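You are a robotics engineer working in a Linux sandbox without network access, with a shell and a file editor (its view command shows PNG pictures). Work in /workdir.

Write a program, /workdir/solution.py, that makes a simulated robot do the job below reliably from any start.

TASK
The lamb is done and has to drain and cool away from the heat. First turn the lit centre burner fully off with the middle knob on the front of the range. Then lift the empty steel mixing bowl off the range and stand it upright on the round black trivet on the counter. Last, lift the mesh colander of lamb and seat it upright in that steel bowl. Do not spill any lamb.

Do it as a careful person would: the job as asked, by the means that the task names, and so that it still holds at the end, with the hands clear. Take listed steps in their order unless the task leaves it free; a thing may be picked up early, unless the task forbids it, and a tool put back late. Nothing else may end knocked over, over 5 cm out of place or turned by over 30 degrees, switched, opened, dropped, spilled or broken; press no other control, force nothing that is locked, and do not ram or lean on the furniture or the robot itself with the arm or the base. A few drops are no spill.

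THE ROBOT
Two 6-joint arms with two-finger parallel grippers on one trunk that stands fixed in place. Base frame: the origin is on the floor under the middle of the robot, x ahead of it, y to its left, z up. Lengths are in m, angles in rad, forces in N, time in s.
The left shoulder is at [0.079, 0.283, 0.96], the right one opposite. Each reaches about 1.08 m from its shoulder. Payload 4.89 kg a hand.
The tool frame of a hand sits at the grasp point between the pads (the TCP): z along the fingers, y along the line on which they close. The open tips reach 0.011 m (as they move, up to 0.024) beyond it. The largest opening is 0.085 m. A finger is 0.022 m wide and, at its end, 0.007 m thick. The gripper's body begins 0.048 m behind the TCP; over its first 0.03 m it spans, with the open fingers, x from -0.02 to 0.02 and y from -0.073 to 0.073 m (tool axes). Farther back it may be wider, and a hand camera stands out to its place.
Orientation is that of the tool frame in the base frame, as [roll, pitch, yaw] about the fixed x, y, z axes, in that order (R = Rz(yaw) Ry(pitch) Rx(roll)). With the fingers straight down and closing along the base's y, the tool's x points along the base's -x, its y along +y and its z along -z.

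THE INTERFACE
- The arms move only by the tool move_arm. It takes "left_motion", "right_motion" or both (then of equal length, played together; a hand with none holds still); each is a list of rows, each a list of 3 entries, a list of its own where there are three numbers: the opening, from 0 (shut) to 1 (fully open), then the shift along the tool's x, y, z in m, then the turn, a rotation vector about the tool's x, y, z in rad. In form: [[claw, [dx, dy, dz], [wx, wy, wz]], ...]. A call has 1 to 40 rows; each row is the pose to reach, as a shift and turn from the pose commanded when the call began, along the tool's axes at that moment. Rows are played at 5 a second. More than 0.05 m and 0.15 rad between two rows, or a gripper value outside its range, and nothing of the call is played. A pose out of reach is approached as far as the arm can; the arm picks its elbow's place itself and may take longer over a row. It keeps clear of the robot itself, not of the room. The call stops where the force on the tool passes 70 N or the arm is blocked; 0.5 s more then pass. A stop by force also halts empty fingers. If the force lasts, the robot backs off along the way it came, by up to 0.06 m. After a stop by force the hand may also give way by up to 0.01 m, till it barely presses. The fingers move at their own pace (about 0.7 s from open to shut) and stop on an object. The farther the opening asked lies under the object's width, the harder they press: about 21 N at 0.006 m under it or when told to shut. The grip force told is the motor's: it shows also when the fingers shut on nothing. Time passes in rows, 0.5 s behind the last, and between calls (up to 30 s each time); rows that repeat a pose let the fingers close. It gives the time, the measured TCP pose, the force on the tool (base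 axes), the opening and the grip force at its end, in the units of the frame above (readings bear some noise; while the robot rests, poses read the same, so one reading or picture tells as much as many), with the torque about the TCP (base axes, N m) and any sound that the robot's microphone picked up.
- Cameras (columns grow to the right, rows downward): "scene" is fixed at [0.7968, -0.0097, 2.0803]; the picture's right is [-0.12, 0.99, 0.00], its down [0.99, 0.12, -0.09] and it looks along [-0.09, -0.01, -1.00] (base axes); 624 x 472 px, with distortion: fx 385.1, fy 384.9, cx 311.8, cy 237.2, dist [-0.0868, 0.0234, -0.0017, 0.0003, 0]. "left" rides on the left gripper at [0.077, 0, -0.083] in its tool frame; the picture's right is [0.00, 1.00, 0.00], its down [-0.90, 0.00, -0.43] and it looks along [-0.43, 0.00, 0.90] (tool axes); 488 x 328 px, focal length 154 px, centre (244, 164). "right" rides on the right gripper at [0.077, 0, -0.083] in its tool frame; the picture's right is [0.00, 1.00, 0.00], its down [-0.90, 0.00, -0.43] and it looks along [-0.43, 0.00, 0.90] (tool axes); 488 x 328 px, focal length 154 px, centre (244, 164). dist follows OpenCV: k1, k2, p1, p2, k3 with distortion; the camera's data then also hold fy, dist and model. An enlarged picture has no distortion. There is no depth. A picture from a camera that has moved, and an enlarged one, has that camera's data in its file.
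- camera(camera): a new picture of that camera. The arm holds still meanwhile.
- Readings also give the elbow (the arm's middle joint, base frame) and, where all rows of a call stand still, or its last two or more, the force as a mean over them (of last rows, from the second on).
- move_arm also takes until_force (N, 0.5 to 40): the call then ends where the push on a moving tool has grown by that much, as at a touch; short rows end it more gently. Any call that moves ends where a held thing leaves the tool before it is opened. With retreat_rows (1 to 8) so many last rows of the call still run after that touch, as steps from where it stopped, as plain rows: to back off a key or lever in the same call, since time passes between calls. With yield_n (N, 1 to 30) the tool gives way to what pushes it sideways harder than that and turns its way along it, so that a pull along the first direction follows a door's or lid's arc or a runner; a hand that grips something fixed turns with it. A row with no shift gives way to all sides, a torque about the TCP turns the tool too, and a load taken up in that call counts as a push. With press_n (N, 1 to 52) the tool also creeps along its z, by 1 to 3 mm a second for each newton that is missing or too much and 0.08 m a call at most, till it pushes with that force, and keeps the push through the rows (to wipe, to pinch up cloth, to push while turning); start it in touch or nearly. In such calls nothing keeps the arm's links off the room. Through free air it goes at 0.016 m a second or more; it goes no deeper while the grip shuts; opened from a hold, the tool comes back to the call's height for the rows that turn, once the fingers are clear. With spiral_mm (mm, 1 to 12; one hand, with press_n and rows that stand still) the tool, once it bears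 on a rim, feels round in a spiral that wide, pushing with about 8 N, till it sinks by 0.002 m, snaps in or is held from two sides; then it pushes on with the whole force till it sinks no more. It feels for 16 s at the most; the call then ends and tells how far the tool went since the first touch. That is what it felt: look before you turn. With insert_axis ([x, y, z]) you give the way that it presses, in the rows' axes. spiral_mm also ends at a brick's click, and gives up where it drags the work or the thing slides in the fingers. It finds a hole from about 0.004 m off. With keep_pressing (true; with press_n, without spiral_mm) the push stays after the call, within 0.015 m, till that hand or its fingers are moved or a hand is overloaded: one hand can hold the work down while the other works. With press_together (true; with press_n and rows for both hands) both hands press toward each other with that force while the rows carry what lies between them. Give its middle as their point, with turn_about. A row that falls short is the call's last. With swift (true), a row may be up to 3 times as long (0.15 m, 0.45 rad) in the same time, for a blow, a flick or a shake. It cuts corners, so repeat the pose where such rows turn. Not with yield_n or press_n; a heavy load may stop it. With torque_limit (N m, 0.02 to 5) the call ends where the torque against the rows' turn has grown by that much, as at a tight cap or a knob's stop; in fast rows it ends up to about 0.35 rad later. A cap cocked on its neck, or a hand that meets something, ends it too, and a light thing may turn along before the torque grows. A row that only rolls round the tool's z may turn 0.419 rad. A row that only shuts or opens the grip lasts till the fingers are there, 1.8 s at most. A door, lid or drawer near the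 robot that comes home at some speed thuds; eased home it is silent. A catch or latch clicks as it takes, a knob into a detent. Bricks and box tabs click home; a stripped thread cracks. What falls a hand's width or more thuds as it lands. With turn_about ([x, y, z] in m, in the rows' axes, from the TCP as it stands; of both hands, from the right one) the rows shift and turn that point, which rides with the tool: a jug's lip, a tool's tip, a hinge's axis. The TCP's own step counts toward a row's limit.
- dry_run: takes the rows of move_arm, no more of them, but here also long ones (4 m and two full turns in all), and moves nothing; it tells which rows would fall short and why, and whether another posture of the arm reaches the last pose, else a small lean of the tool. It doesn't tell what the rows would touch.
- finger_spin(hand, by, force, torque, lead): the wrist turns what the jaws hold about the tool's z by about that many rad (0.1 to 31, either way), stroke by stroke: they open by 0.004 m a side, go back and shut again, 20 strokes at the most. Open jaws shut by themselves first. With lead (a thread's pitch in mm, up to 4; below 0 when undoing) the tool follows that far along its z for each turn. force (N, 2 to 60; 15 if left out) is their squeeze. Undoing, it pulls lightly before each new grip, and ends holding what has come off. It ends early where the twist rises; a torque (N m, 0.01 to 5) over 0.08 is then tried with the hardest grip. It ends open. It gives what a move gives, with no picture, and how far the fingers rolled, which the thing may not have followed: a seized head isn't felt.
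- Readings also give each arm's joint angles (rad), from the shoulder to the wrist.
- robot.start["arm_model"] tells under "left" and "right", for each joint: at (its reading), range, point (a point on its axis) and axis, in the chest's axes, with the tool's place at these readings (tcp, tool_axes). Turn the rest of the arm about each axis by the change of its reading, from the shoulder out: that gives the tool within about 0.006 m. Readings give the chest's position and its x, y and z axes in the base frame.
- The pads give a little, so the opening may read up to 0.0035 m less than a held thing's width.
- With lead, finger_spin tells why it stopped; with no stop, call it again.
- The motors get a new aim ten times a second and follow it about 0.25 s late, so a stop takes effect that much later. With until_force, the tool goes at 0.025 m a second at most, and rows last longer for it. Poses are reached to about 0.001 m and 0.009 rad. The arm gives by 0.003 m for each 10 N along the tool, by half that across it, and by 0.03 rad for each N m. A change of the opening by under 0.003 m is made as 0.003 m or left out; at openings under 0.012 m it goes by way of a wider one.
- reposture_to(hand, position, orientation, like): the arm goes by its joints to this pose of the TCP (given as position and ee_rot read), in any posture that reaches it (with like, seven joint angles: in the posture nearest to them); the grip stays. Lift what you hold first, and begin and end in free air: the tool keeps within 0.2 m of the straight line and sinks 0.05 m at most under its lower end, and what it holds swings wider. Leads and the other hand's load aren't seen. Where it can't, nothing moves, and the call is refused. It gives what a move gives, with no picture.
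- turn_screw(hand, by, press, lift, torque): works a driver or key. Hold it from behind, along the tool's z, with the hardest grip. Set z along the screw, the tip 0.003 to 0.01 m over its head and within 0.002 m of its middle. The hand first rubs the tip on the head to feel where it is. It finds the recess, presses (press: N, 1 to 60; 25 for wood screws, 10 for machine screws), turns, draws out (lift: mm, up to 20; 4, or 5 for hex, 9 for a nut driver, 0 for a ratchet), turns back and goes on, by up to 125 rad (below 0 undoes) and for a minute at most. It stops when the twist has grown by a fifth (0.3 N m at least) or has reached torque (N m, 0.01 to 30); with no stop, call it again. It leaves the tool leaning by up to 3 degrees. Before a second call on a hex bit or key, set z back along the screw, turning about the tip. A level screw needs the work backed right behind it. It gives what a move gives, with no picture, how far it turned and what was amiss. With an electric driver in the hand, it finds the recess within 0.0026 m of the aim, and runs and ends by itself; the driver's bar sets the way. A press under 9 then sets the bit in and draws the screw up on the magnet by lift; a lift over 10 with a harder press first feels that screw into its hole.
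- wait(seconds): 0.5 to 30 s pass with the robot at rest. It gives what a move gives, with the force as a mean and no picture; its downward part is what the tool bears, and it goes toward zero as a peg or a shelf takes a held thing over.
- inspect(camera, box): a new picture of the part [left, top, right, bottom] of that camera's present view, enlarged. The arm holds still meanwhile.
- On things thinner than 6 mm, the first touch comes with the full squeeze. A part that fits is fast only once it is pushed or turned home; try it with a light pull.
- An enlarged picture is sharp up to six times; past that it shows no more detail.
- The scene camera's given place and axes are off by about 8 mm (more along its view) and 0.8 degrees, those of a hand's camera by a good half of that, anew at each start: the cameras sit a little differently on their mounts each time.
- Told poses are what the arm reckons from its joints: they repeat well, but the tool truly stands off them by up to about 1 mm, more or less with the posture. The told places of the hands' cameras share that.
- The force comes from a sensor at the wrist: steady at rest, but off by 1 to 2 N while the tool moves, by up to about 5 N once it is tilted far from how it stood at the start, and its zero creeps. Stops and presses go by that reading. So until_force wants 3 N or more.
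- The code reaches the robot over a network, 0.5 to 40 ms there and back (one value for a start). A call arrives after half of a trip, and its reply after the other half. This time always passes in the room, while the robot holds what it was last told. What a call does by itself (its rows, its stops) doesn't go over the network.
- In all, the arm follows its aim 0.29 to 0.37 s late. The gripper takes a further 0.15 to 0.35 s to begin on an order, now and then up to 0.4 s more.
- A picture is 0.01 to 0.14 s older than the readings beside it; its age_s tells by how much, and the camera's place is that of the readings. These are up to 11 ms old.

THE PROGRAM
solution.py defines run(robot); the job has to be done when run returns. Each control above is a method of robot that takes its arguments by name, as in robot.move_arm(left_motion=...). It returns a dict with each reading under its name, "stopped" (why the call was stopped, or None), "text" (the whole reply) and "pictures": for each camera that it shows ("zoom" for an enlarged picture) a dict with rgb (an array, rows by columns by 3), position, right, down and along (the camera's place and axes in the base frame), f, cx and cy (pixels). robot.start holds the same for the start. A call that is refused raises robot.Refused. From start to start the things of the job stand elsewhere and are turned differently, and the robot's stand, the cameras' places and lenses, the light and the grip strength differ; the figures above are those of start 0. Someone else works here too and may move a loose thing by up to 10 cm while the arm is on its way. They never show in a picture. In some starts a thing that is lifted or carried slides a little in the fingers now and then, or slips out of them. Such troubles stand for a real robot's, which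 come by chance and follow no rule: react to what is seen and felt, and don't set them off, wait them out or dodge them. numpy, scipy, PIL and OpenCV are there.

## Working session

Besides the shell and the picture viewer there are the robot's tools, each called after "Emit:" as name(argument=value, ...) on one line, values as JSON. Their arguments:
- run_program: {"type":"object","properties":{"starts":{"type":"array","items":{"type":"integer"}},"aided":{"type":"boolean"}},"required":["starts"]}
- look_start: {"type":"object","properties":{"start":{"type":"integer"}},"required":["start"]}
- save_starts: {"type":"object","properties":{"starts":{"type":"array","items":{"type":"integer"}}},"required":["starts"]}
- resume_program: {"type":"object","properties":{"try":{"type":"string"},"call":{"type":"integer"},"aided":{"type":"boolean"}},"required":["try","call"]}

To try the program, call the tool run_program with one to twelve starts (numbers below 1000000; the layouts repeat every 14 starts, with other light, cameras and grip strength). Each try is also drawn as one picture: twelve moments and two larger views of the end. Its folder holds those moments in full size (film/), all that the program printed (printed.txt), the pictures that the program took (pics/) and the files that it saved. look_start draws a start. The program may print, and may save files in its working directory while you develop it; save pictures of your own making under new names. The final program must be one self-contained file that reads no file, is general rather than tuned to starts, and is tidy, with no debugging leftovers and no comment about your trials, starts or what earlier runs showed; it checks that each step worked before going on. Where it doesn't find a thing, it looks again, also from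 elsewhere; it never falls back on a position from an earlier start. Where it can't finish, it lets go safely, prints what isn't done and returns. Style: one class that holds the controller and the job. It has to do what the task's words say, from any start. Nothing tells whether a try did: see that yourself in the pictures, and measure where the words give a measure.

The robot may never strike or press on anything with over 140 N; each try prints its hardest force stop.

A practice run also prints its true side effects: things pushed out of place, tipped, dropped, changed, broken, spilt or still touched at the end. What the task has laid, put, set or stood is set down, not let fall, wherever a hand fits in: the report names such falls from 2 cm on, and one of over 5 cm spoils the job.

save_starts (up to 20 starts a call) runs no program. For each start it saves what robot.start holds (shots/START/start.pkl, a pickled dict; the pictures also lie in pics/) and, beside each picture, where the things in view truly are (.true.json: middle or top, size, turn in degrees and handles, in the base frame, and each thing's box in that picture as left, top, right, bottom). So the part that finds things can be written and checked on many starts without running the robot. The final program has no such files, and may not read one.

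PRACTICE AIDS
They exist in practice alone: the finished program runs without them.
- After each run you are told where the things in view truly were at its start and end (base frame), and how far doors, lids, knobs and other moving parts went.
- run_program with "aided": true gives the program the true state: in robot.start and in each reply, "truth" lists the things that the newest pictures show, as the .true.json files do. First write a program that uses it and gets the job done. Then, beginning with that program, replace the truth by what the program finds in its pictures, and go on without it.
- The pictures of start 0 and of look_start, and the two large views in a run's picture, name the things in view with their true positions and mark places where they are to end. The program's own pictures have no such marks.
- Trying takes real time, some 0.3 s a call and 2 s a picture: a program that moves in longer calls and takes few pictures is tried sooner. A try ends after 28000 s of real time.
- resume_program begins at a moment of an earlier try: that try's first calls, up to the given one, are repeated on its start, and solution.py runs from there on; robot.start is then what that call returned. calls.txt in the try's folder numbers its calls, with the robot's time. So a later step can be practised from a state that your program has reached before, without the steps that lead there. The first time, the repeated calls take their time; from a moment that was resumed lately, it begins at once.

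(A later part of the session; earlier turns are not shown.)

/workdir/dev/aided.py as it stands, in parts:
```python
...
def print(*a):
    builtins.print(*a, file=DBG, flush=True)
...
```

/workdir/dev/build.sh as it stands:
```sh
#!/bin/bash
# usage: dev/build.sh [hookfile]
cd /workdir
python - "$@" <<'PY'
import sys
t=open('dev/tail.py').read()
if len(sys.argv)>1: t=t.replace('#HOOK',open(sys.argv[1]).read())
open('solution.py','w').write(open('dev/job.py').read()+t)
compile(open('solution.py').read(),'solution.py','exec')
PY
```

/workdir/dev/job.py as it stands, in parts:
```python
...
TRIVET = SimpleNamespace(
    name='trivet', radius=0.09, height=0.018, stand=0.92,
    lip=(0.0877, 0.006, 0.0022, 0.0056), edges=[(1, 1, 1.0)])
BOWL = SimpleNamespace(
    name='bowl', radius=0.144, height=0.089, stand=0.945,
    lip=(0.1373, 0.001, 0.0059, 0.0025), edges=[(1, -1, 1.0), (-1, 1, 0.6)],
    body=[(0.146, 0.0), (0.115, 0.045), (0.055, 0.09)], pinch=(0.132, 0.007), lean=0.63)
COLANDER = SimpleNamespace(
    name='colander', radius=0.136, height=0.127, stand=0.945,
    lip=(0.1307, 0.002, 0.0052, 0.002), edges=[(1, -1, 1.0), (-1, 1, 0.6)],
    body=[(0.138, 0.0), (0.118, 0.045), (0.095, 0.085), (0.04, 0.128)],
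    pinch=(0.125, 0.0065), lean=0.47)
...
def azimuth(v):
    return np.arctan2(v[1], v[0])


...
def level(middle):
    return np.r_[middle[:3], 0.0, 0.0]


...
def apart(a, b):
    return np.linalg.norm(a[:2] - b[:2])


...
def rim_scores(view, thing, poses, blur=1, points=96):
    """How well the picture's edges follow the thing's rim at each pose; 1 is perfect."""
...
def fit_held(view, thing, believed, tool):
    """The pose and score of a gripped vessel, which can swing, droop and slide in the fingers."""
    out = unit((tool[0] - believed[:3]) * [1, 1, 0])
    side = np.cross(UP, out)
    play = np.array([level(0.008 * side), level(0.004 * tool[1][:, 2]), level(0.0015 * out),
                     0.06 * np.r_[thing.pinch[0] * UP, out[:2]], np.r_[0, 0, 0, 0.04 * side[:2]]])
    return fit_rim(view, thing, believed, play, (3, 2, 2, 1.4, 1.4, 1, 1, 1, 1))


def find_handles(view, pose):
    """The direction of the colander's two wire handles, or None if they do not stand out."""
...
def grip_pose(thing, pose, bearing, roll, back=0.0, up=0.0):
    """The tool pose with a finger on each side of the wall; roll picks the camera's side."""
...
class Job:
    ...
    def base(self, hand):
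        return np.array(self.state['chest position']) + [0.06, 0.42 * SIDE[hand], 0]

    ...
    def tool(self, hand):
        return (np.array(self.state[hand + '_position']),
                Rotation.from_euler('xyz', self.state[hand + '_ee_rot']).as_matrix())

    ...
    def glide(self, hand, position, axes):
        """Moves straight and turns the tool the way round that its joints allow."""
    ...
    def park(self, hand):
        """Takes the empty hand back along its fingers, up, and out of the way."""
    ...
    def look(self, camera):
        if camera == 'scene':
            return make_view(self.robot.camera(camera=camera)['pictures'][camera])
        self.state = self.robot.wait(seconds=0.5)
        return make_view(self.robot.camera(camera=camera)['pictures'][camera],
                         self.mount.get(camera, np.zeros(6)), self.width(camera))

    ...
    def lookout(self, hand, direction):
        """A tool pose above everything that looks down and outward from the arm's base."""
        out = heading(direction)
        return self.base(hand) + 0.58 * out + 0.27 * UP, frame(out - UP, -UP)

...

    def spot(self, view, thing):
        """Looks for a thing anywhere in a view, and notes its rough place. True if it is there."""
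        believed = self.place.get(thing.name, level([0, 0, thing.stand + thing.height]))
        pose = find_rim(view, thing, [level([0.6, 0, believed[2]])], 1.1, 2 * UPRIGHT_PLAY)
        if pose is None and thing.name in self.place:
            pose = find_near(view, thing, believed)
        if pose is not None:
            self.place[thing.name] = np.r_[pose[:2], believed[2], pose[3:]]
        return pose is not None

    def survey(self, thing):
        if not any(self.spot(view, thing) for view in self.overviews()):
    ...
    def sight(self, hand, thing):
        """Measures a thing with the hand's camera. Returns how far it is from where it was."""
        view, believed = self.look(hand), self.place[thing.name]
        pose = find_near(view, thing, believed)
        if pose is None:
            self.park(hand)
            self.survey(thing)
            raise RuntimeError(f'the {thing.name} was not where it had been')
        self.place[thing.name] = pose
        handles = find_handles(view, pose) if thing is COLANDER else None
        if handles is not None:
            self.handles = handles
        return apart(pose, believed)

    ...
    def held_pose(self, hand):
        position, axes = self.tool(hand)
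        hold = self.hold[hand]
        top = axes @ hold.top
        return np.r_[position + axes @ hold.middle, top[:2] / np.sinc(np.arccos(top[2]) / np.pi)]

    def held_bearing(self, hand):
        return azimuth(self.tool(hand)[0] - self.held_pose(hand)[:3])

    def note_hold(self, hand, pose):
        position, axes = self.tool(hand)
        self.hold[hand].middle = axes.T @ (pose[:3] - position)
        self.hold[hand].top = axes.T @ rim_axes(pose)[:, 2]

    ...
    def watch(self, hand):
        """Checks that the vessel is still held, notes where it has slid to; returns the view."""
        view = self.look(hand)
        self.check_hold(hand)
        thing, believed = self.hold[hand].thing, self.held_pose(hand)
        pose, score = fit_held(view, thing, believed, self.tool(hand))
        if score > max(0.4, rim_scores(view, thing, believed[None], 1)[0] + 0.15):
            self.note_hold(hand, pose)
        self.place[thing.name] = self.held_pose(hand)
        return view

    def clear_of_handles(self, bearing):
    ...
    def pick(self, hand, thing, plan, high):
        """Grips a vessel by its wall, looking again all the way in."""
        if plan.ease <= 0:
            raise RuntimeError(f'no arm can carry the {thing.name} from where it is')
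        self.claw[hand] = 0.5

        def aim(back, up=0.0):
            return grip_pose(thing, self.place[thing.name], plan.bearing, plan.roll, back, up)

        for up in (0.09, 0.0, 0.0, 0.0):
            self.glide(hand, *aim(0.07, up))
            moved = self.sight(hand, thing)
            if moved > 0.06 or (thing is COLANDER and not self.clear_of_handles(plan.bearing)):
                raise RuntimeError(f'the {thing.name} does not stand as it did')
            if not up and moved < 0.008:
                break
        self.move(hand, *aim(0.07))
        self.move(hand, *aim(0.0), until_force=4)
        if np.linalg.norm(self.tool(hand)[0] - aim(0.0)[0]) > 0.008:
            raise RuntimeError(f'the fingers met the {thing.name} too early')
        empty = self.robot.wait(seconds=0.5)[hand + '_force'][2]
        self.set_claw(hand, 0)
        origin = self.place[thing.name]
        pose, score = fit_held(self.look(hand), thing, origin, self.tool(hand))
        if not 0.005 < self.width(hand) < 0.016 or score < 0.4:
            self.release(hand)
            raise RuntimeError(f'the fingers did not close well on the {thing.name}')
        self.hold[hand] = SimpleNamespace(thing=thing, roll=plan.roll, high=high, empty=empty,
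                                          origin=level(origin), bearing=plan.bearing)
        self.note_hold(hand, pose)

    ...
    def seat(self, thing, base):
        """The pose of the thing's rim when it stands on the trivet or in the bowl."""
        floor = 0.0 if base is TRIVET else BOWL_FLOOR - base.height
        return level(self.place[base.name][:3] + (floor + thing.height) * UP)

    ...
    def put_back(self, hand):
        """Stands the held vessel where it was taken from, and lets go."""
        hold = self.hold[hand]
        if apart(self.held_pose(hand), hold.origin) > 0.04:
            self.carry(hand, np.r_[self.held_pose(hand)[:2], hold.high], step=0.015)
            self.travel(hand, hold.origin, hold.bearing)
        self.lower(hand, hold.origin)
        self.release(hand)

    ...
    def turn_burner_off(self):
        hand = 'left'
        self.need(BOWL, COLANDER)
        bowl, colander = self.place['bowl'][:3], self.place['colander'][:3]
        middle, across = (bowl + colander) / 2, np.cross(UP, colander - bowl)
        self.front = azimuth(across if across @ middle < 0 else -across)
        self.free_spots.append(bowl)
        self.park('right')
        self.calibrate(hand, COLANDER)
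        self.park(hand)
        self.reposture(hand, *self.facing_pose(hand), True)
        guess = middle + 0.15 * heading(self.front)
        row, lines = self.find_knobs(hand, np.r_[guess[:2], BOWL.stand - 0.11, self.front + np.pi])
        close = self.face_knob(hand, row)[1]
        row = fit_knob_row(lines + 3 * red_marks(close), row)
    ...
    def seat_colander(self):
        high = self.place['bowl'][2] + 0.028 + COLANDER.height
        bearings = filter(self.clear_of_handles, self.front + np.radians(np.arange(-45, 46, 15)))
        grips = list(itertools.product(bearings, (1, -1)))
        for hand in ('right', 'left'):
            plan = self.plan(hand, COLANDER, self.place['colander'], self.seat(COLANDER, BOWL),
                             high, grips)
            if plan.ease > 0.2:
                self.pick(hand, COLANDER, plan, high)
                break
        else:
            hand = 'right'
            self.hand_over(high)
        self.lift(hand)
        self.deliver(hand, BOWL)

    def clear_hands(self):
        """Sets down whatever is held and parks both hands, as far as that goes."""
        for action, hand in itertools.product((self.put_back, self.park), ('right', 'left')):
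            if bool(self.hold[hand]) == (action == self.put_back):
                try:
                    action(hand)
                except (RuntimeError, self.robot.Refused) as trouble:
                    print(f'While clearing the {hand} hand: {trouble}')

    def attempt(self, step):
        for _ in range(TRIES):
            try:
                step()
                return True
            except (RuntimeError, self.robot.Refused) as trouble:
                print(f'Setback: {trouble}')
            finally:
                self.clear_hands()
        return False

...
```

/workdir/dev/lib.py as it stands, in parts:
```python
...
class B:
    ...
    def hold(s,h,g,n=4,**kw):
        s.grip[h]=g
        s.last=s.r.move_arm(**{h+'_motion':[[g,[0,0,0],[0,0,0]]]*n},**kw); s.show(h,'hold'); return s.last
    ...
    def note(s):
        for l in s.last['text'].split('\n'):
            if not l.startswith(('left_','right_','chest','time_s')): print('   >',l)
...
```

View /workdir/dev/v.png

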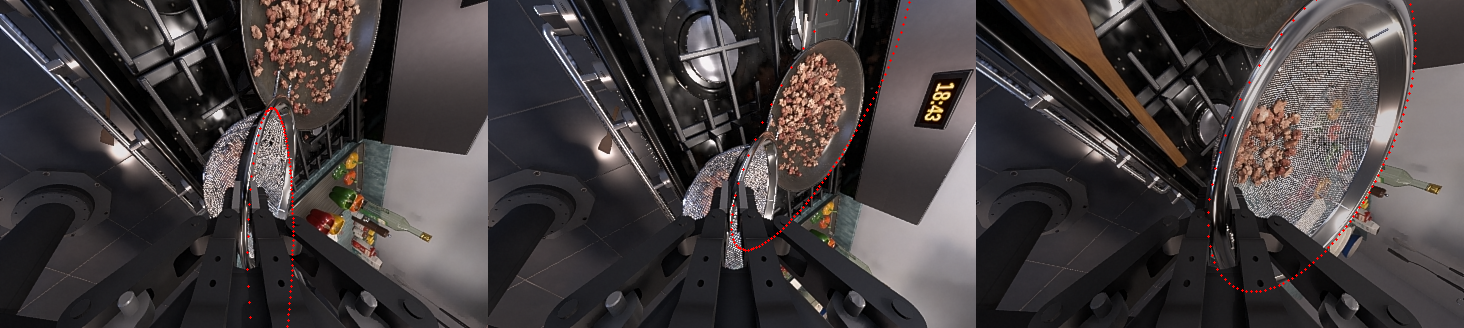

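```bash
cd /workdir; python - <<'EOF'
s=open('dev/job.py').read()
def rep(a,b):
    global s
    assert s.count(a)==1,(s.count(a),a)
    s=s.replace(a,b)
rep("level(0.0015 * out)","level(0.002 * out)")
rep("""        if pose is not None:
            self.place[thing.name] = np.r_[pose[:2], believed[2], pose[3:]]
        return pose is not None
""","""        if pose is not None:
            self.note(view, thing, pose)
            self.place[thing.name][2] = believed[2]
        return pose is not None
""")
rep("""    def spot(self, view, thing):""","""    def note(self, view, thing, pose):
        self.place[thing.name] = pose
        handles = find_handles(view, pose) if thing is COLANDER else None
        if handles is not None:
            self.handles = handles

    def spot(self, view, thing):""")
rep("""        self.place[thing.name] = pose
        handles = find_handles(view, pose) if thing is COLANDER else None
        if handles is not None:
            self.handles = handles
        return apart(pose, believed)""","""        self.note(view, thing, pose)
        return apart(pose, believed)""")
rep("""        thing, believed = self.hold[hand].thing, self.held_pose(hand)
        pose, score = fit_held(view, thing, believed, self.tool(hand))
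        if score > max(0.4, rim_scores(view, thing, believed[None], 1)[0] + 0.15):
            self.note_hold(hand, pose)
        self.place[thing.name] = self.held_pose(hand)
        return view
""","""        hold, believed = self.hold[hand], self.held_pose(hand)
        pose, score = fit_held(view, hold.thing, believed, self.tool(hand))
        if score > max(0.4, rim_scores(view, hold.thing, believed[None], 1)[0] + 0.15):
            self.note_hold(hand, pose)
        self.place[hold.thing.name] = self.held_pose(hand)
        if score < 0.3 and not hold.going_back:
            raise RuntimeError(f'the {hold.thing.name} has swung in the fingers')
        return view
""")
rep("origin=level(origin), bearing=plan.bearing)","origin=level(origin), bearing=plan.bearing,\n                                          going_back=False)")
rep("""        hold = self.hold[hand]
        if apart(self.held_pose(hand), hold.origin) > 0.04:
            self.carry""","""        hold = self.hold[hand]
        if hold.going_back:
            hold.origin[:2] = self.held_pose(hand)[:2]
        hold.going_back = True
        if apart(self.held_pose(hand), hold.origin) > 0.04:
            self.carry""")
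rep('''"""Stands the held vessel where it was taken from, and lets go."""''','''"""Stands the held vessel where it was taken from, or where it is if that has failed."""''')
rep("self.free_spots.append(bowl)","self.free_spots = [bowl]")
rep("""        self.claw[hand] = 0.5
        above = self.place['trivet'][:3] - self.base(hand)
        position, axes = self.lookout(hand, azimuth(above))
        self.glide(hand, position, axes)
        self.sight(hand, TRIVET)
        plan = self.plan(hand, BOWL, self.place['bowl'], self.seat(BOWL, TRIVET), high, grips)
        self.pick(hand, BOWL, plan, high)
""","""
        def route():
            return self.plan(hand, BOWL, self.place['bowl'], self.seat(BOWL, TRIVET), high, grips)

        if apart(self.place['bowl'], self.place['trivet']) > BOWL.radius + TRIVET.radius:
            plan, goal = route(), self.seat(BOWL, TRIVET)
            self.glide(hand, *grip_pose(BOWL, goal, plan.end, plan.roll, 0.07, 0.09))
            self.sight(hand, TRIVET)
        self.pick(hand, BOWL, route(), high)
""")
a=s.index("    def clear_hands(self):"); b=s.index("    def attempt(self, step):")
s=s[:a]+'''    def clear_hands(self):
        """Parks both hands, an empty one first; what is still held is set down."""
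        if all(self.hold.values()):
            self.hold['right'] = None
        for hand in sorted(('right', 'left'), key=lambda hand: bool(self.hold[hand])):
            for _ in range(3):
                try:
                    if self.hold[hand]:
                        self.put_back(hand)
                    self.park(hand)
                    break
                except (RuntimeError, self.robot.Refused) as trouble:
                    print(f'While clearing the {hand} hand: {trouble}')

'''+s[b:]
rep("""        high = self.place['bowl'][2] + 0.028 + COLANDER.height
""","""        self.spot(self.look('scene'), COLANDER)
        high = self.place['bowl'][2] + 0.028 + COLANDER.height
""")
open('dev/job.py','w').write(s)
EOF
dev/build.sh
```

```text
(no output)
```

Emit:
run_program(starts=[0,12,5,25], aided=true)

```text
start 0: the program ran to its end; ended at 271 s after 190 calls; force stops 0; side effects: none; picture: runs/014_start0/film.png
truly, at the start (base frame, m): centre burner knob middle [0.715, 0.2, 0.832], turned to 90.0 degrees (shut 0.0, open 165.0); steel mixing bowl middle [0.891, -0.021, 0.99], turned -90.0 degrees; trivet middle [0.739, -0.41, 0.929], turned -165.0 degrees; mesh colander middle [0.881, 0.429, 1.009], turned -90.0 degrees; bowl top [0.891, -0.021, 0.949], turned -90.0 degrees; front left burner knob middle [0.715, 0.355, 0.832], turned to 0.0 degrees (shut 0.0, open 165.0); wooden spatula middle [0.81, 0.144, 0.949], turned 84.0 degrees; back left burner knob middle [0.715, 0.44, 0.832], turned to 0.0 degrees (shut 0.0, open 165.0); oven light knob middle [0.715, 0.525, 0.832], turned to 0.0 degrees (shut 0.0, open 90.0)
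truly, at the end (base frame, m): centre burner knob middle [0.715, 0.2, 0.832], turned to -0.0 degrees (shut 0.0, open 165.0); steel mixing bowl middle [0.734, -0.413, 0.983], turned -92.0 degrees; trivet middle [0.739, -0.41, 0.929], turned -165.0 degrees; mesh colander middle [0.726, -0.416, 1.006], turned -122.0 degrees; bowl top [0.734, -0.413, 0.942], turned -92.0 degrees
truly, parts that move: centre burner knob turns from 0 (shut) to 165 (open) degrees: 90 at the start, -0 to 90 on the way, -0 at the end; front left burner knob turns from 0 (shut) to 165 (open) degrees: 0 at the start, 0 to 0 on the way, 0 at the end; back left burner knob turns from 0 (shut) to 165 (open) degrees: 0 at the start, 0 to 0 on the way, 0 at the end; oven light knob turns from 0 (shut) to 90 (open) degrees: 0 at the start, 0 to 0 on the way, 0 at the end; front right burner knob turns from 0 (shut) to 165 (open) degrees: 0 at the start, 0 to 0 on the way, 0 at the end; back right burner knob turns from 0 (shut) to 165 (open) degrees: 0 at the start, 0 to 0 on the way, 0 at the end; oven dial turns from 0 (shut) to 260 (open) degrees: 0 at the start, 0 to 0 on the way, 0 at the end; oven door turns from 0 (shut) to 88 (open) degrees: -0 at the start, -0 to -0 on the way, -0 at the end
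Done: the burner is off, and the colander sits in the bowl on the trivet.

start 12: the program ran to its end; ended at 761 s after 521 calls; force stops 0; side effects: none; picture: runs/014_start12/film.png
truly, at the start (base frame, m): centre burner knob middle [0.647, -0.294, 0.832], turned to 90.0 degrees (shut 0.0, open 165.0); steel mixing bowl middle [0.615, -0.574, 0.99], turned -135.0 degrees; trivet middle [0.221, -0.789, 0.929], turned 135.0 degrees; mesh colander middle [0.926, -0.249, 1.009], turned -135.0 degrees; bowl top [0.615, -0.574, 0.949], turned -135.0 degrees; large burner cap middle [0.624, -0.594, 0.908], turned -135.0 degrees; wooden spatula middle [0.675, -0.4, 0.949], turned 39.0 degrees; oven dial middle [0.418, -0.524, 0.832], turned to 0.0 degrees (shut 0.0, open 260.0); back right burner knob middle [0.478, -0.463, 0.832], turned to 0.0 degrees (shut 0.0, open 165.0); burner grate middle [0.706, -0.682, 0.916], turned -135.0 degrees; front right burner knob middle [0.538, -0.403, 0.832], turned to 0.0 degrees (shut 0.0, open 165.0); hollowed pepper middle [0.46, -0.905, 0.964], turned -135.0 degrees
truly, at the end (base frame, m): centre burner knob middle [0.647, -0.294, 0.832], turned to -0.0 degrees (shut 0.0, open 165.0); steel mixing bowl middle [0.217, -0.789, 0.983], turned -177.0 degrees; trivet middle [0.221, -0.789, 0.929], turned 135.0 degrees; mesh colander middle [0.221, -0.79, 1.006], turned -127.0 degrees; bowl top [0.217, -0.789, 0.942], turned -177.0 degrees; wooden spatula middle [0.675, -0.4, 0.949], turned 39.0 degrees; oven dial middle [0.418, -0.524, 0.832], turned to 0.0 degrees (shut 0.0, open 260.0); large burner cap middle [0.624, -0.594, 0.908], turned -135.0 degrees; back right burner knob middle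 [0.478, -0.463, 0.832], turned to 0.0 degrees (shut 0.0, open 165.0)
truly, parts that move: centre burner knob turns from 0 (shut) to 165 (open) degrees: 90 at the start, -0 to 90 on the way, -0 at the end; oven dial turns from 0 (shut) to 260 (open) degrees: 0 at the start, 0 to 0 on the way, 0 at the end; back right burner knob turns from 0 (shut) to 165 (open) degrees: 0 at the start, 0 to 0 on the way, 0 at the end; front right burner knob turns from 0 (shut) to 165 (open) degrees: 0 at the start, 0 to 0 on the way, 0 at the end; front left burner knob turns from 0 (shut) to 165 (open) degrees: 0 at the start, 0 to 0 on the way, 0 at the end; back left burner knob turns from 0 (shut) to 165 (open) degrees: 0 at the start, 0 to 0 on the way, 0 at the end; oven light knob turns from 0 (shut) to 90 (open) degrees: 0 at the start, 0 to 0 on the way, 0 at the end; oven door turns from 0 (shut) to 88 (open) degrees: -0 at the start, -0 to -0 on the way, -0 at the end
Setback: the colander does not stand as it did
Setback: the colander could not be set down on the bowl
Setback: the colander could not be set down on the bowl
Setback: the colander could not be set down on the bowl
Done: the burner is off, and the colander sits in the bowl on the trivet.

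start 5: the program ran to its end; ended at 221 s after 159 calls; force stops 0; side effects: none; picture: runs/014_start5/film.png
truly, at the start (base frame, m): centre burner knob middle [0.716, 0.25, 0.832], turned to 90.0 degrees (shut 0.0, open 165.0); steel mixing bowl middle [0.891, 0.028, 0.99], turned -90.0 degrees; trivet middle [0.73, -0.298, 0.929], turned -180.0 degrees; mesh colander middle [0.881, 0.479, 1.009], turned -90.0 degrees; bowl top [0.891, 0.028, 0.949], turned -90.0 degrees
truly, at the end (base frame, m): centre burner knob middle [0.716, 0.25, 0.832], turned to -0.0 degrees (shut 0.0, open 165.0); steel mixing bowl middle [0.723, -0.294, 0.983], turned -90.0 degrees; trivet middle [0.73, -0.298, 0.929], turned -180.0 degrees; mesh colander middle [0.72, -0.292, 1.006], turned -99.0 degrees; bowl top [0.723, -0.294, 0.942], turned -90.0 degrees
truly, parts that move: centre burner knob turns from 0 (shut) to 165 (open) degrees: 90 at the start, -0 to 90 on the way, -0 at the end; back left burner knob turns from 0 (shut) to 165 (open) degrees: 0 at the start, 0 to 0 on the way, 0 at the end; front left burner knob turns from 0 (shut) to 165 (open) degrees: 0 at the start, 0 to 0 on the way, 0 at the end; oven light knob turns from 0 (shut) to 90 (open) degrees: 0 at the start, 0 to 0 on the way, 0 at the end; front right burner knob turns from 0 (shut) to 165 (open) degrees: 0 at the start, 0 to 0 on the way, 0 at the end; back right burner knob turns from 0 (shut) to 165 (open) degrees: 0 at the start, 0 to 0 on the way, 0 at the end; oven dial turns from 0 (shut) to 260 (open) degrees: 0 at the start, 0 to 0 on the way, 0 at the end; oven door turns from 0 (shut) to 88 (open) degrees: -0 at the start, -0 to -0 on the way, -0 at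 the end
Done: the burner is off, and the colander sits in the bowl on the trivet.

start 25: the program ran to its end; ended at 275 s after 196 calls; force stops 0; side effects: none; picture: runs/014_start25/film.png
truly, at the start (base frame, m): centre burner knob middle [0.666, 0.2, 0.832], turned to 90.0 degrees (shut 0.0, open 165.0); steel mixing bowl middle [0.841, -0.022, 0.99], turned -90.0 degrees; trivet middle [0.674, -0.465, 0.929], turned 159.0 degrees; mesh colander middle [0.831, 0.429, 1.009], turned -90.0 degrees; bowl top [0.841, -0.022, 0.949], turned -90.0 degrees; wooden spatula middle [0.76, 0.144, 0.949], turned 84.0 degrees; front left burner knob middle [0.666, 0.355, 0.832], turned to 0.0 degrees (shut 0.0, open 165.0)
truly, at the end (base frame, m): centre burner knob middle [0.666, 0.2, 0.832], turned to -0.0 degrees (shut 0.0, open 165.0); steel mixing bowl middle [0.671, -0.467, 0.983], turned -91.0 degrees; mesh colander middle [0.669, -0.467, 1.006], turned -123.0 degrees; bowl top [0.671, -0.467, 0.942], turned -91.0 degrees
truly, parts that move: centre burner knob turns from 0 (shut) to 165 (open) degrees: 90 at the start, -0 to 90 on the way, -0 at the end; front left burner knob turns from 0 (shut) to 165 (open) degrees: 0 at the start, 0 to 0 on the way, 0 at the end; back left burner knob turns from 0 (shut) to 165 (open) degrees: 0 at the start, 0 to 0 on the way, 0 at the end; oven light knob turns from 0 (shut) to 90 (open) degrees: 0 at the start, 0 to 0 on the way, 0 at the end; front right burner knob turns from 0 (shut) to 165 (open) degrees: 0 at the start, 0 to 0 on the way, 0 at the end; back right burner knob turns from 0 (shut) to 165 (open) degrees: 0 at the start, 0 to 0 on the way, 0 at the end; oven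 dial turns from 0 (shut) to 260 (open) degrees: 0 at the start, 0 to 0 on the way, 0 at the end; oven door turns from 0 (shut) to 88 (open) degrees: -0 at the start, -0 to -0 on the way, -0 at the end
Done: the burner is off, and the colander sits in the bowl on the trivet.
```

```bash
cd /workdir; grep -v "^#.* pic " runs/014_start12/dbg.txt | grep -v fit_held | cut -c1-230 | sed -n 1,110p
```

```text
     find_rim bowl n=1 [ 0.6118 -0.5734  1.0213] lean 0.0 ERR [ -3.2   0.6 -13.2] (tilt 0) score 0.82
     find_rim colander n=1 [ 0.9268 -0.25    1.0651] lean 0.0 ERR [ 0.8 -1.  -7.4] (tilt 0) score 0.69
     find_handles 45
     find_rim trivet n=1 [ 0.2147 -0.784   0.9309] lean 0.0 ERR [-6.3  5.  -7.1] (tilt 0) score 0.87
     find_mount [ -3.8   3.3  10.5   3.5  -3.8 -13.7]
     fit_knob_row [ 0.6587 -0.3051  0.8309 -0.7832] [0.659, -0.305, 0.832]
     fit_knob_row [ 0.6587 -0.3053  0.8305 -0.7827] [0.659, -0.305, 0.832]
     bar_angle 92
#42 t=63.9 STOP turn_burner_off left stopped in row 4 (left hand): the torque grew by the amount asked; the commanded pose is now the measured one [0.6217, -0.2686, 0.8313] [1.7, -0.1, 1.3] 0.0148 []
     bar_angle -2
     flame_area 0.0
     find_mount [ -0.9  -2.6   1.    3.2  -2.  -10.8]
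     find_rim trivet n=1 [ 0.2217 -0.7885  0.9338] lean 0.0 ERR [ 0.7  0.5 -4.2] (tilt 0) score 0.88
     find_near trivet [ 0.2217 -0.7885  0.9338] lean 0.0 ERR [ 0.7  0.5 -4.2] (tilt 0) score 0.88
     find_rim bowl n=1 [ 0.6134 -0.5721  1.0314] lean 0.0 ERR [-1.6  1.9 -3.1] (tilt 0) score 0.87
     find_near bowl [ 0.6133 -0.5723  1.0313] lean 0.0 ERR [-1.7  1.7 -3.2] (tilt 0) score 0.87
     find_rim bowl n=1 [ 0.6105 -0.5753  1.0288] lean 0.0 ERR [-4.5 -1.3 -5.7] (tilt 0) score 0.81
     find_near bowl [ 0.6105 -0.5754  1.0287] lean 0.0 ERR [-4.5 -1.4 -5.8] (tilt 0) score 0.81
     pick right bowl ease 0.56 bearing -60 roll 1 end -100 w 0.0093 empty 0.0
     watch right F [-0.1, 1.5, -4.0] T [0.18, -0.14, -0.04] w 0.0093 g 19.0 -> [ 0.6086 -0.5783  1.0453] lean 1.4 ERR [-6.5 -4.3 -5.1] (tilt 1)
     watch right F [0.0, 1.4, -3.6] T [0.21, -0.14, -0.05] w 0.0093 g 19.2 -> [ 0.5945 -0.5642  1.0842] lean 1.4 ERR [-6.6 -5.2 -5.2] (tilt 1)
     watch right F [0.9, 1.4, -3.6] T [0.19, -0.19, -0.02] w 0.0093 g 19.0 -> [ 0.4113 -0.676   1.0827] lean 0.6 ERR [-4.1 -1.2 -5.8] (tilt 1)
     watch right F [1.0, 1.6, -3.4] T [0.07, -0.32, 0.07] w 0.0093 g 18.9 -> [ 0.2211 -0.79    1.0828] lean 0.9 ERR [-4.9 -1.7 -7.7] (tilt 1)
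     find_rim trivet n=1 [ 0.2213 -0.7892  0.9338] lean 0.0 ERR [ 0.3 -0.2 -4.2] (tilt 0) score 0.84
     watch right F [1.2, 0.7, -3.1] T [0.18, -0.32, 0.02] w 0.0093 g 19.0 -> [ 0.2211 -0.7891  1.0381] lean 0.9 ERR [-4.9 -1.8 -7.4] (tilt 1)
#107 t=151.9 STOP stand_bowl>deliver>lower>move right stopped in row 11 (right hand): the force on the tool changed by as much as was asked; the commanded pose now lies on the row's line, as far along as the tool got [0.3191, -0.7
     lower miss -0.0025 F [1.2, 1.3, -1.9]
     find_rim bowl n=1 [ 0.2243 -0.7848  1.025 ] lean 1.0 ERR [-1.7  2.4 -2.5] (tilt 0) score 0.60
     find_near bowl [ 0.2241 -0.7871  1.0182] lean 0.0 ERR [-1.9  0.9 -9.3] (tilt 0) score 0.64
     find_rim colander n=1 [ 0.9269 -0.25    1.0651] lean 0.0 ERR [ 0.9 -1.  -7.4] (tilt 0) score 0.70
     find_handles 45
     find_rim colander n=1 [ 0.9281 -0.2488  1.0699] lean 0.0 ERR [ 2.1  0.2 -2.6] (tilt 0) score 0.73
     find_near colander [ 0.9282 -0.2488  1.0699] lean 0.0 ERR [ 2.2  0.2 -2.6] (tilt 0) score 0.73
     find_handles 135
     find_rim colander n=1 [ 0.927 -0.25   1.065] lean 0.0 ERR [ 1.  -1.  -7.5] (tilt 0) score 0.70
     find_handles 44
     find_rim colander n=1 [ 0.9291 -0.2486  1.0689] lean 0.0 ERR [ 3.1  0.4 -3.6] (tilt 0) score 0.71
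     find_near colander [ 0.9291 -0.2486  1.069 ] lean 0.0 ERR [ 3.1  0.4 -3.5] (tilt 0) score 0.71
     find_handles None
     find_rim colander n=1 [ 0.9305 -0.2485  1.0698] lean 0.0 ERR [ 4.5  0.5 -2.7] (tilt 0) score 0.72
     find_near colander [ 0.9305 -0.2485  1.0698] lean 0.0 ERR [ 4.5  0.5 -2.7] (tilt 0) score 0.72
     find_handles None
     pick right colander ease 0.54 bearing 30 roll -1 end 40 w 0.0093 empty 0.1
     watch right F [-0.5, 0.4, -4.6] T [-0.01, 0.38, -0.12] w 0.0093 g 18.2 -> [ 0.9347 -0.2438  1.0896] lean 1.0 ERR [2.5 0.1 0.2] (tilt 1)
     watch right F [-0.9, 0.4, -4.7] T [0.01, 0.33, -0.11] w 0.0093 g 18.5 -> [ 0.9216 -0.2282  1.173 ] lean 1.3 ERR [ 4.1  1.4 -0.5] (tilt 1)
     watch right F [-0.7, 0.9, -4.3] T [-0.06, 0.38, -0.15] w 0.0093 g 18.5 -> [ 0.7823 -0.3398  1.1727] lean 1.5 ERR [3.9 1.6 0.2] (tilt 1)
     watch right F [-0.7, 0.8, -4.3] T [-0.05, 0.37, -0.14] w 0.0093 g 18.4 -> [ 0.6416 -0.4529  1.1734] lean 1.4 ERR [3.9 0.6 0.9] (tilt 1)
     watch right F [-0.8, 0.7, -4.2] T [-0.05, 0.38, -0.11] w 0.0093 g 18.6 -> [ 0.5033 -0.5637  1.1735] lean 1.7 ERR [3.7 0.5 1. ] (tilt 1)
     watch right F [-0.7, 0.7, -4.0] T [-0.06, 0.42, -0.14] w 0.0093 g 18.2 -> [ 0.3635 -0.6756  1.1726] lean 1.4 ERR [ 4.  -0.1  2.2] (tilt 1)
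     watch right F [-0.8, 0.8, -4.3] T [-0.08, 0.4, -0.13] w 0.0093 g 18.3 -> [ 0.2244 -0.7872  1.1743] lean 1.6 ERR [ 4.  -0.9  1.8] (tilt 1)
     find_rim bowl n=1 [ 0.2279 -0.7899  1.0182] lean 0.0 ERR [ 1.9 -1.9 -9.3] (tilt 0) score 0.66
     watch right F [-0.8, 0.7, -4.0] T [-0.07, 0.4, -0.12] w 0.0093 g 18.6 -> [ 0.2278 -0.7895  1.076 ] lean 1.6 ERR [ 3.4 -1.2  1.5] (tilt 1)
#160 t=230.5 STOP seat_colander>deliver>lower>move right stopped in row 3 (right hand): the force on the tool changed by as much as was asked; the commanded pose now lies on the row's line, as far along as the tool got [0.112, -0.
     lower miss 0.0115 F [-0.1, 1.1, -2.8]
     watch right F [-0.9, 0.4, -4.4] T [-0.04, 0.37, -0.11] w 0.0093 g 17.9 -> [ 0.2281 -0.7893  1.1732] lean 1.6 ERR [ 3.7 -1.   1.7] (tilt 1)
     find_rim bowl n=1 [ 0.2283 -0.7897  1.0182] lean 0.0 ERR [ 3.3 -1.7 -9.3] (tilt 0) score 0.68
     watch right F [-0.9, 0.3, -4.2] T [-0.03, 0.38, -0.08] w 0.0093 g 18.3 -> [ 0.2279 -0.7901  1.0758] lean 1.6 ERR [ 3.5 -0.8  1.3] (tilt 1)
#170 t=245.2 STOP seat_colander>deliver>lower>move right stopped in row 3 (right hand): the force on the tool changed by as much as was asked; the commanded pose now lies on the row's line, as far along as the tool got [0.1122, -0
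     lower miss 0.0112 F [-0.7, 0.2, -2.5]
     watch right F [-0.9, 0.5, -4.6] T [-0.06, 0.34, -0.12] w 0.0093 g 17.9 -> [ 0.2283 -0.7901  1.1735] lean 1.6 ERR [ 3.8 -0.8  2. ] (tilt 1)
     find_rim bowl n=1 [ 0.2279 -0.7906  1.0182] lean 0.0 ERR [ 2.9 -2.6 -9.3] (tilt 0) score 0.68
     watch right F [-0.8, 0.4, -3.5] T [-0.04, 0.42, -0.1] w 0.0093 g 18.3 -> [ 0.2291 -0.7913  1.0741] lean 1.4 ERR [ 6.2 -0.4  0.6] (tilt 1)
#180 t=260.2 STOP seat_colander>deliver>lower>move right stopped in row 4 (right hand): the force on the tool changed by as much as was asked; the commanded pose now lies on the row's line, as far along as the tool got [0.1109, -0
     lower miss 0.0107 F [0.3, 0.3, -2.8]
     watch right F [-0.8, 0.6, -4.5] T [-0.07, 0.37, -0.12] w 0.0093 g 18.2 -> [ 0.2283 -0.7909  1.1729] lean 1.4 ERR [ 6.4 -0.1  1.4] (tilt 1)
     find_rim bowl n=1 [ 0.2389 -0.7889  1.0182] lean 0.0 ERR [13.9  0.1 -9.3] (tilt 0) score 0.59
     watch right F [-0.9, 0.1, -3.7] T [0.0, 0.4, -0.08] w 0.0093 g 18.3 -> [ 0.2392 -0.7885  1.0759] lean 1.4 ERR [ 6.3 -0.7  1.4] (tilt 1)
#190 t=275.1 STOP seat_colander>deliver>lower>move right stopped in row 3 (right hand): the force on the tool changed by as much as was asked; the commanded pose now lies on the row's line, as far along as the tool got [0.1213, -0
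     lower miss 0.0105 F [-1.0, 0.5, -2.7]
     watch right F [-0.7, 0.4, -4.3] T [-0.04, 0.39, -0.12] w 0.0093 g 18.2 -> [ 0.2367 -0.7893  1.1742] lean 1.6 ERR [ 3.2 -2.   1.8] (tilt 1)
     find_rim bowl n=1 [ 0.2299 -0.7877  1.0182] lean 0.0 ERR [ 4.9  1.3 -9.3] (tilt 0) score 0.69
     watch right F [-1.4, 0.4, -3.8] T [-0.06, 0.35, -0.1] w 0.0093 g 18.4 -> [ 0.2296 -0.7873  1.0764] lean 1.6 ERR [ 3.1 -2.   2. ] (tilt 1)
#200 t=290.1 STOP seat_colander>deliver>lower>move right stopped in row 3 (right hand): the force on the tool changed by as much as was asked; the commanded pose now lies on the row's line, as far along as the tool got [0.114, -0.
     lower miss 0.0114 F [-1.2, 0.8, -3.7]
     watch right F [-1.5, 0.3, -4.4] T [-0.04, 0.28, -0.08] w 0.0093 g 18.4 -> [ 0.3693 -0.68    1.1714] lean 1.3 ERR [ 3.5 -1.5  1.9] (tilt 1)
     watch right F [-0.9, 0.3, -4.2] T [-0.01, 0.35, -0.09] w 0.0093 g 18.4 -> [ 0.5107 -0.5732  1.1742] lean 1.5 ERR [ 3.1 -0.9  1.8] (tilt 1)
     watch right F [-1.2, 0.3, -4.5] T [0.0, 0.3, -0.1] w 0.0093 g 18.6 -> [ 0.6513 -0.4634  1.1728] lean 1.5 ERR [ 3.5 -1.   0.3] (tilt 1)
     watch right F [-1.2, 0.3, -4.4] T [0.01, 0.3, -0.11] w 0.0093 g 18.3 -> [ 0.7905 -0.3576  1.1744] lean 1.7 ERR [ 2.9 -0.5 -0.1] (tilt 1)
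     watch right F [-1.2, 0.2, -4.3] T [0.04, 0.3, -0.09] w 0.0093 g 18.3 -> [ 0.9303 -0.2494  1.1728] lean 1.3 ERR [ 2.5 -0.8  0.3] (tilt 1)
     watch right F [-0.8, 0.6, -4.2] T [-0.02, 0.35, -0.11] w 0.0093 g 18.0 -> [ 0.9307 -0.2485  1.0845] lean 1.3 ERR [ 2.9 -0.9  0. ] (tilt 1)
#223 t=323.4 STOP clear_hands>put_back>lower>move right stopped in row 8 (right hand): the force on the tool changed by as much as was asked; the commanded pose now lies on the row's line, as far along as the tool got [0.8177, -0.
     lower miss 0.0032 F [-1.2, 0.6, -2.2]
     find_rim colander n=1 [ 0.9274 -0.2507  1.0684] lean 0.0 ERR [-0.6 -0.7 -4.1] (tilt 0) score 0.68
     find_handles 44
     find_rim colander n=1 [ 0.9302 -0.25    1.069 ] lean 0.0 ERR [ 2.2 -0.  -3.5] (tilt 0) score 0.70
     find_near colander [ 0.9303 -0.25    1.069 ] lean 0.0 ERR [ 2.3 -0.  -3.5] (tilt 0) score 0.70
     find_handles None
     find_rim colander n=1 [ 0.9323 -0.2505  1.0699] lean 0.0 ERR [ 4.3 -0.5 -2.6] (tilt 0) score 0.66
     find_near colander [ 0.9322 -0.2505  1.0699] lean 0.0 ERR [ 4.2 -0.5 -2.6] (tilt 0) score 0.66
     find_handles None
     pick right colander ease 0.54 bearing 30 roll -1 end 40 w 0.0099 empty -0.2
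     watch right F [-0.6, 0.9, -4.8] T [-0.07, 0.35, -0.14] w 0.0099 g 18.1 -> [ 0.9357 -0.246   1.0888] lean 1.0 ERR [ 3.4  1.9 -0.7] (tilt 1)
     watch right F [-0.9, 0.6, -4.6] T [-0.01, 0.33, -0.13] w 0.0099 g 18.4 -> [ 0.9215 -0.2313  1.1733] lean 1.0 ERR [ 3.2  1.6 -0.2] (tilt 1)
     watch right F [-0.9, 0.9, -4.5] T [-0.07, 0.35, -0.13] w 0.0099 g 18.2 -> [ 0.7839 -0.3427  1.1733] lean 1.1 ERR [ 3.7  2.1 -0.2] (tilt 1)
     watch right F [-0.5, 0.4, -3.9] T [0.01, 0.44, -0.1] w 0.0099 g 18.6 -> [ 0.6445 -0.4536  1.173 ] lean 1.2 ERR [3.  2.2 0.5] (tilt 2)
     watch right F [-0.5, 0.9, -4.3] T [-0.08, 0.43, -0.14] w 0.0099 g 18.2 -> [ 0.5074 -0.5646  1.1731] lean 1.7 ERR [4.7 1.5 1.6] (tilt 2)
     watch right F [-0.1, 0.7, -4.4] T [-0.06, 0.46, -0.13] w 0.0099 g 18.0 -> [ 0.3676 -0.6757  1.1735] lean 1.6 ERR [4.2 0.7 2. ] (tilt 1)
     watch right F [-0.2, 0.7, -4.3] T [-0.06, 0.45, -0.13] w 0.0099 g 18.2 -> [ 0.2289 -0.7892  1.1733] lean 1.8 ERR [ 2.9 -1.2  1.8] (tilt 1)
     find_rim bowl n=1 [ 0.2267 -0.7915  1.0182] lean 0.0 ERR [ 1.7 -2.5 -9.3] (tilt 0) score 0.70
     watch right F [-0.7, 0.6, -3.9] T [-0.06, 0.41, -0.1] w 0.0099 g 18.4 -> [ 0.2268 -0.7915  1.0755] lean 1.8 ERR [ 2.8 -1.5  2. ] (tilt 1)
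#268 t=387.2 STOP seat_colander>deliver>lower>move right stopped in row 3 (right hand): the force on the tool changed by as much as was asked; the commanded pose now lies on the row's line, as far along as the tool got [0.1117, -0
     lower miss 0.0116 F [-0.1, 0.4, -2.4]
     watch right F [-0.5, 0.8, -4.5] T [-0.08, 0.4, -0.14] w 0.0099 g 18.1 -> [ 0.2265 -0.7909  1.1729] lean 1.9 ERR [ 2.4 -1.   1.4] (tilt 1)
     find_rim bowl n=1 [ 0.2267 -0.7909  1.0182] lean 0.0 ERR [ 1.7 -1.9 -9.3] (tilt 0) score 0.70
     watch right F [-0.6, 0.3, -3.8] T [-0.03, 0.42, -0.08] w 0.0099 g 17.7 -> [ 0.23   -0.7893  1.0752] lean 1.4 ERR [5.5 1.2 0.7] (tilt 1)
#278 t=402.1 STOP seat_colander>deliver>lower>move right stopped in row 3 (right hand): the force on the tool changed by as much as was asked; the commanded pose now lies on the row's line, as far along as the tool got [0.1089, -0
     lower miss 0.0111 F [0.4, 0.9, -3.4]
     watch right F [-0.8, 0.5, -4.3] T [-0.06, 0.38, -0.12] w 0.0099 g 18.8 -> [ 0.2268 -0.7907  1.1734] lean 1.5 ERR [6.3 0.7 1. ] (tilt 1)
     find_rim bowl n=1 [ 0.2317 -0.7889  1.0182] lean 0.0 ERR [ 8.7  0.1 -9.3] (tilt 0) score 0.55
     watch right F [-0.6, 0.4, -4.2] T [-0.05, 0.39, -0.1] w 0.0099 g 18.2 -> [ 0.2328 -0.7886  1.0754] lean 1.5 ERR [6.3 0.8 1. ] (tilt 1)
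```

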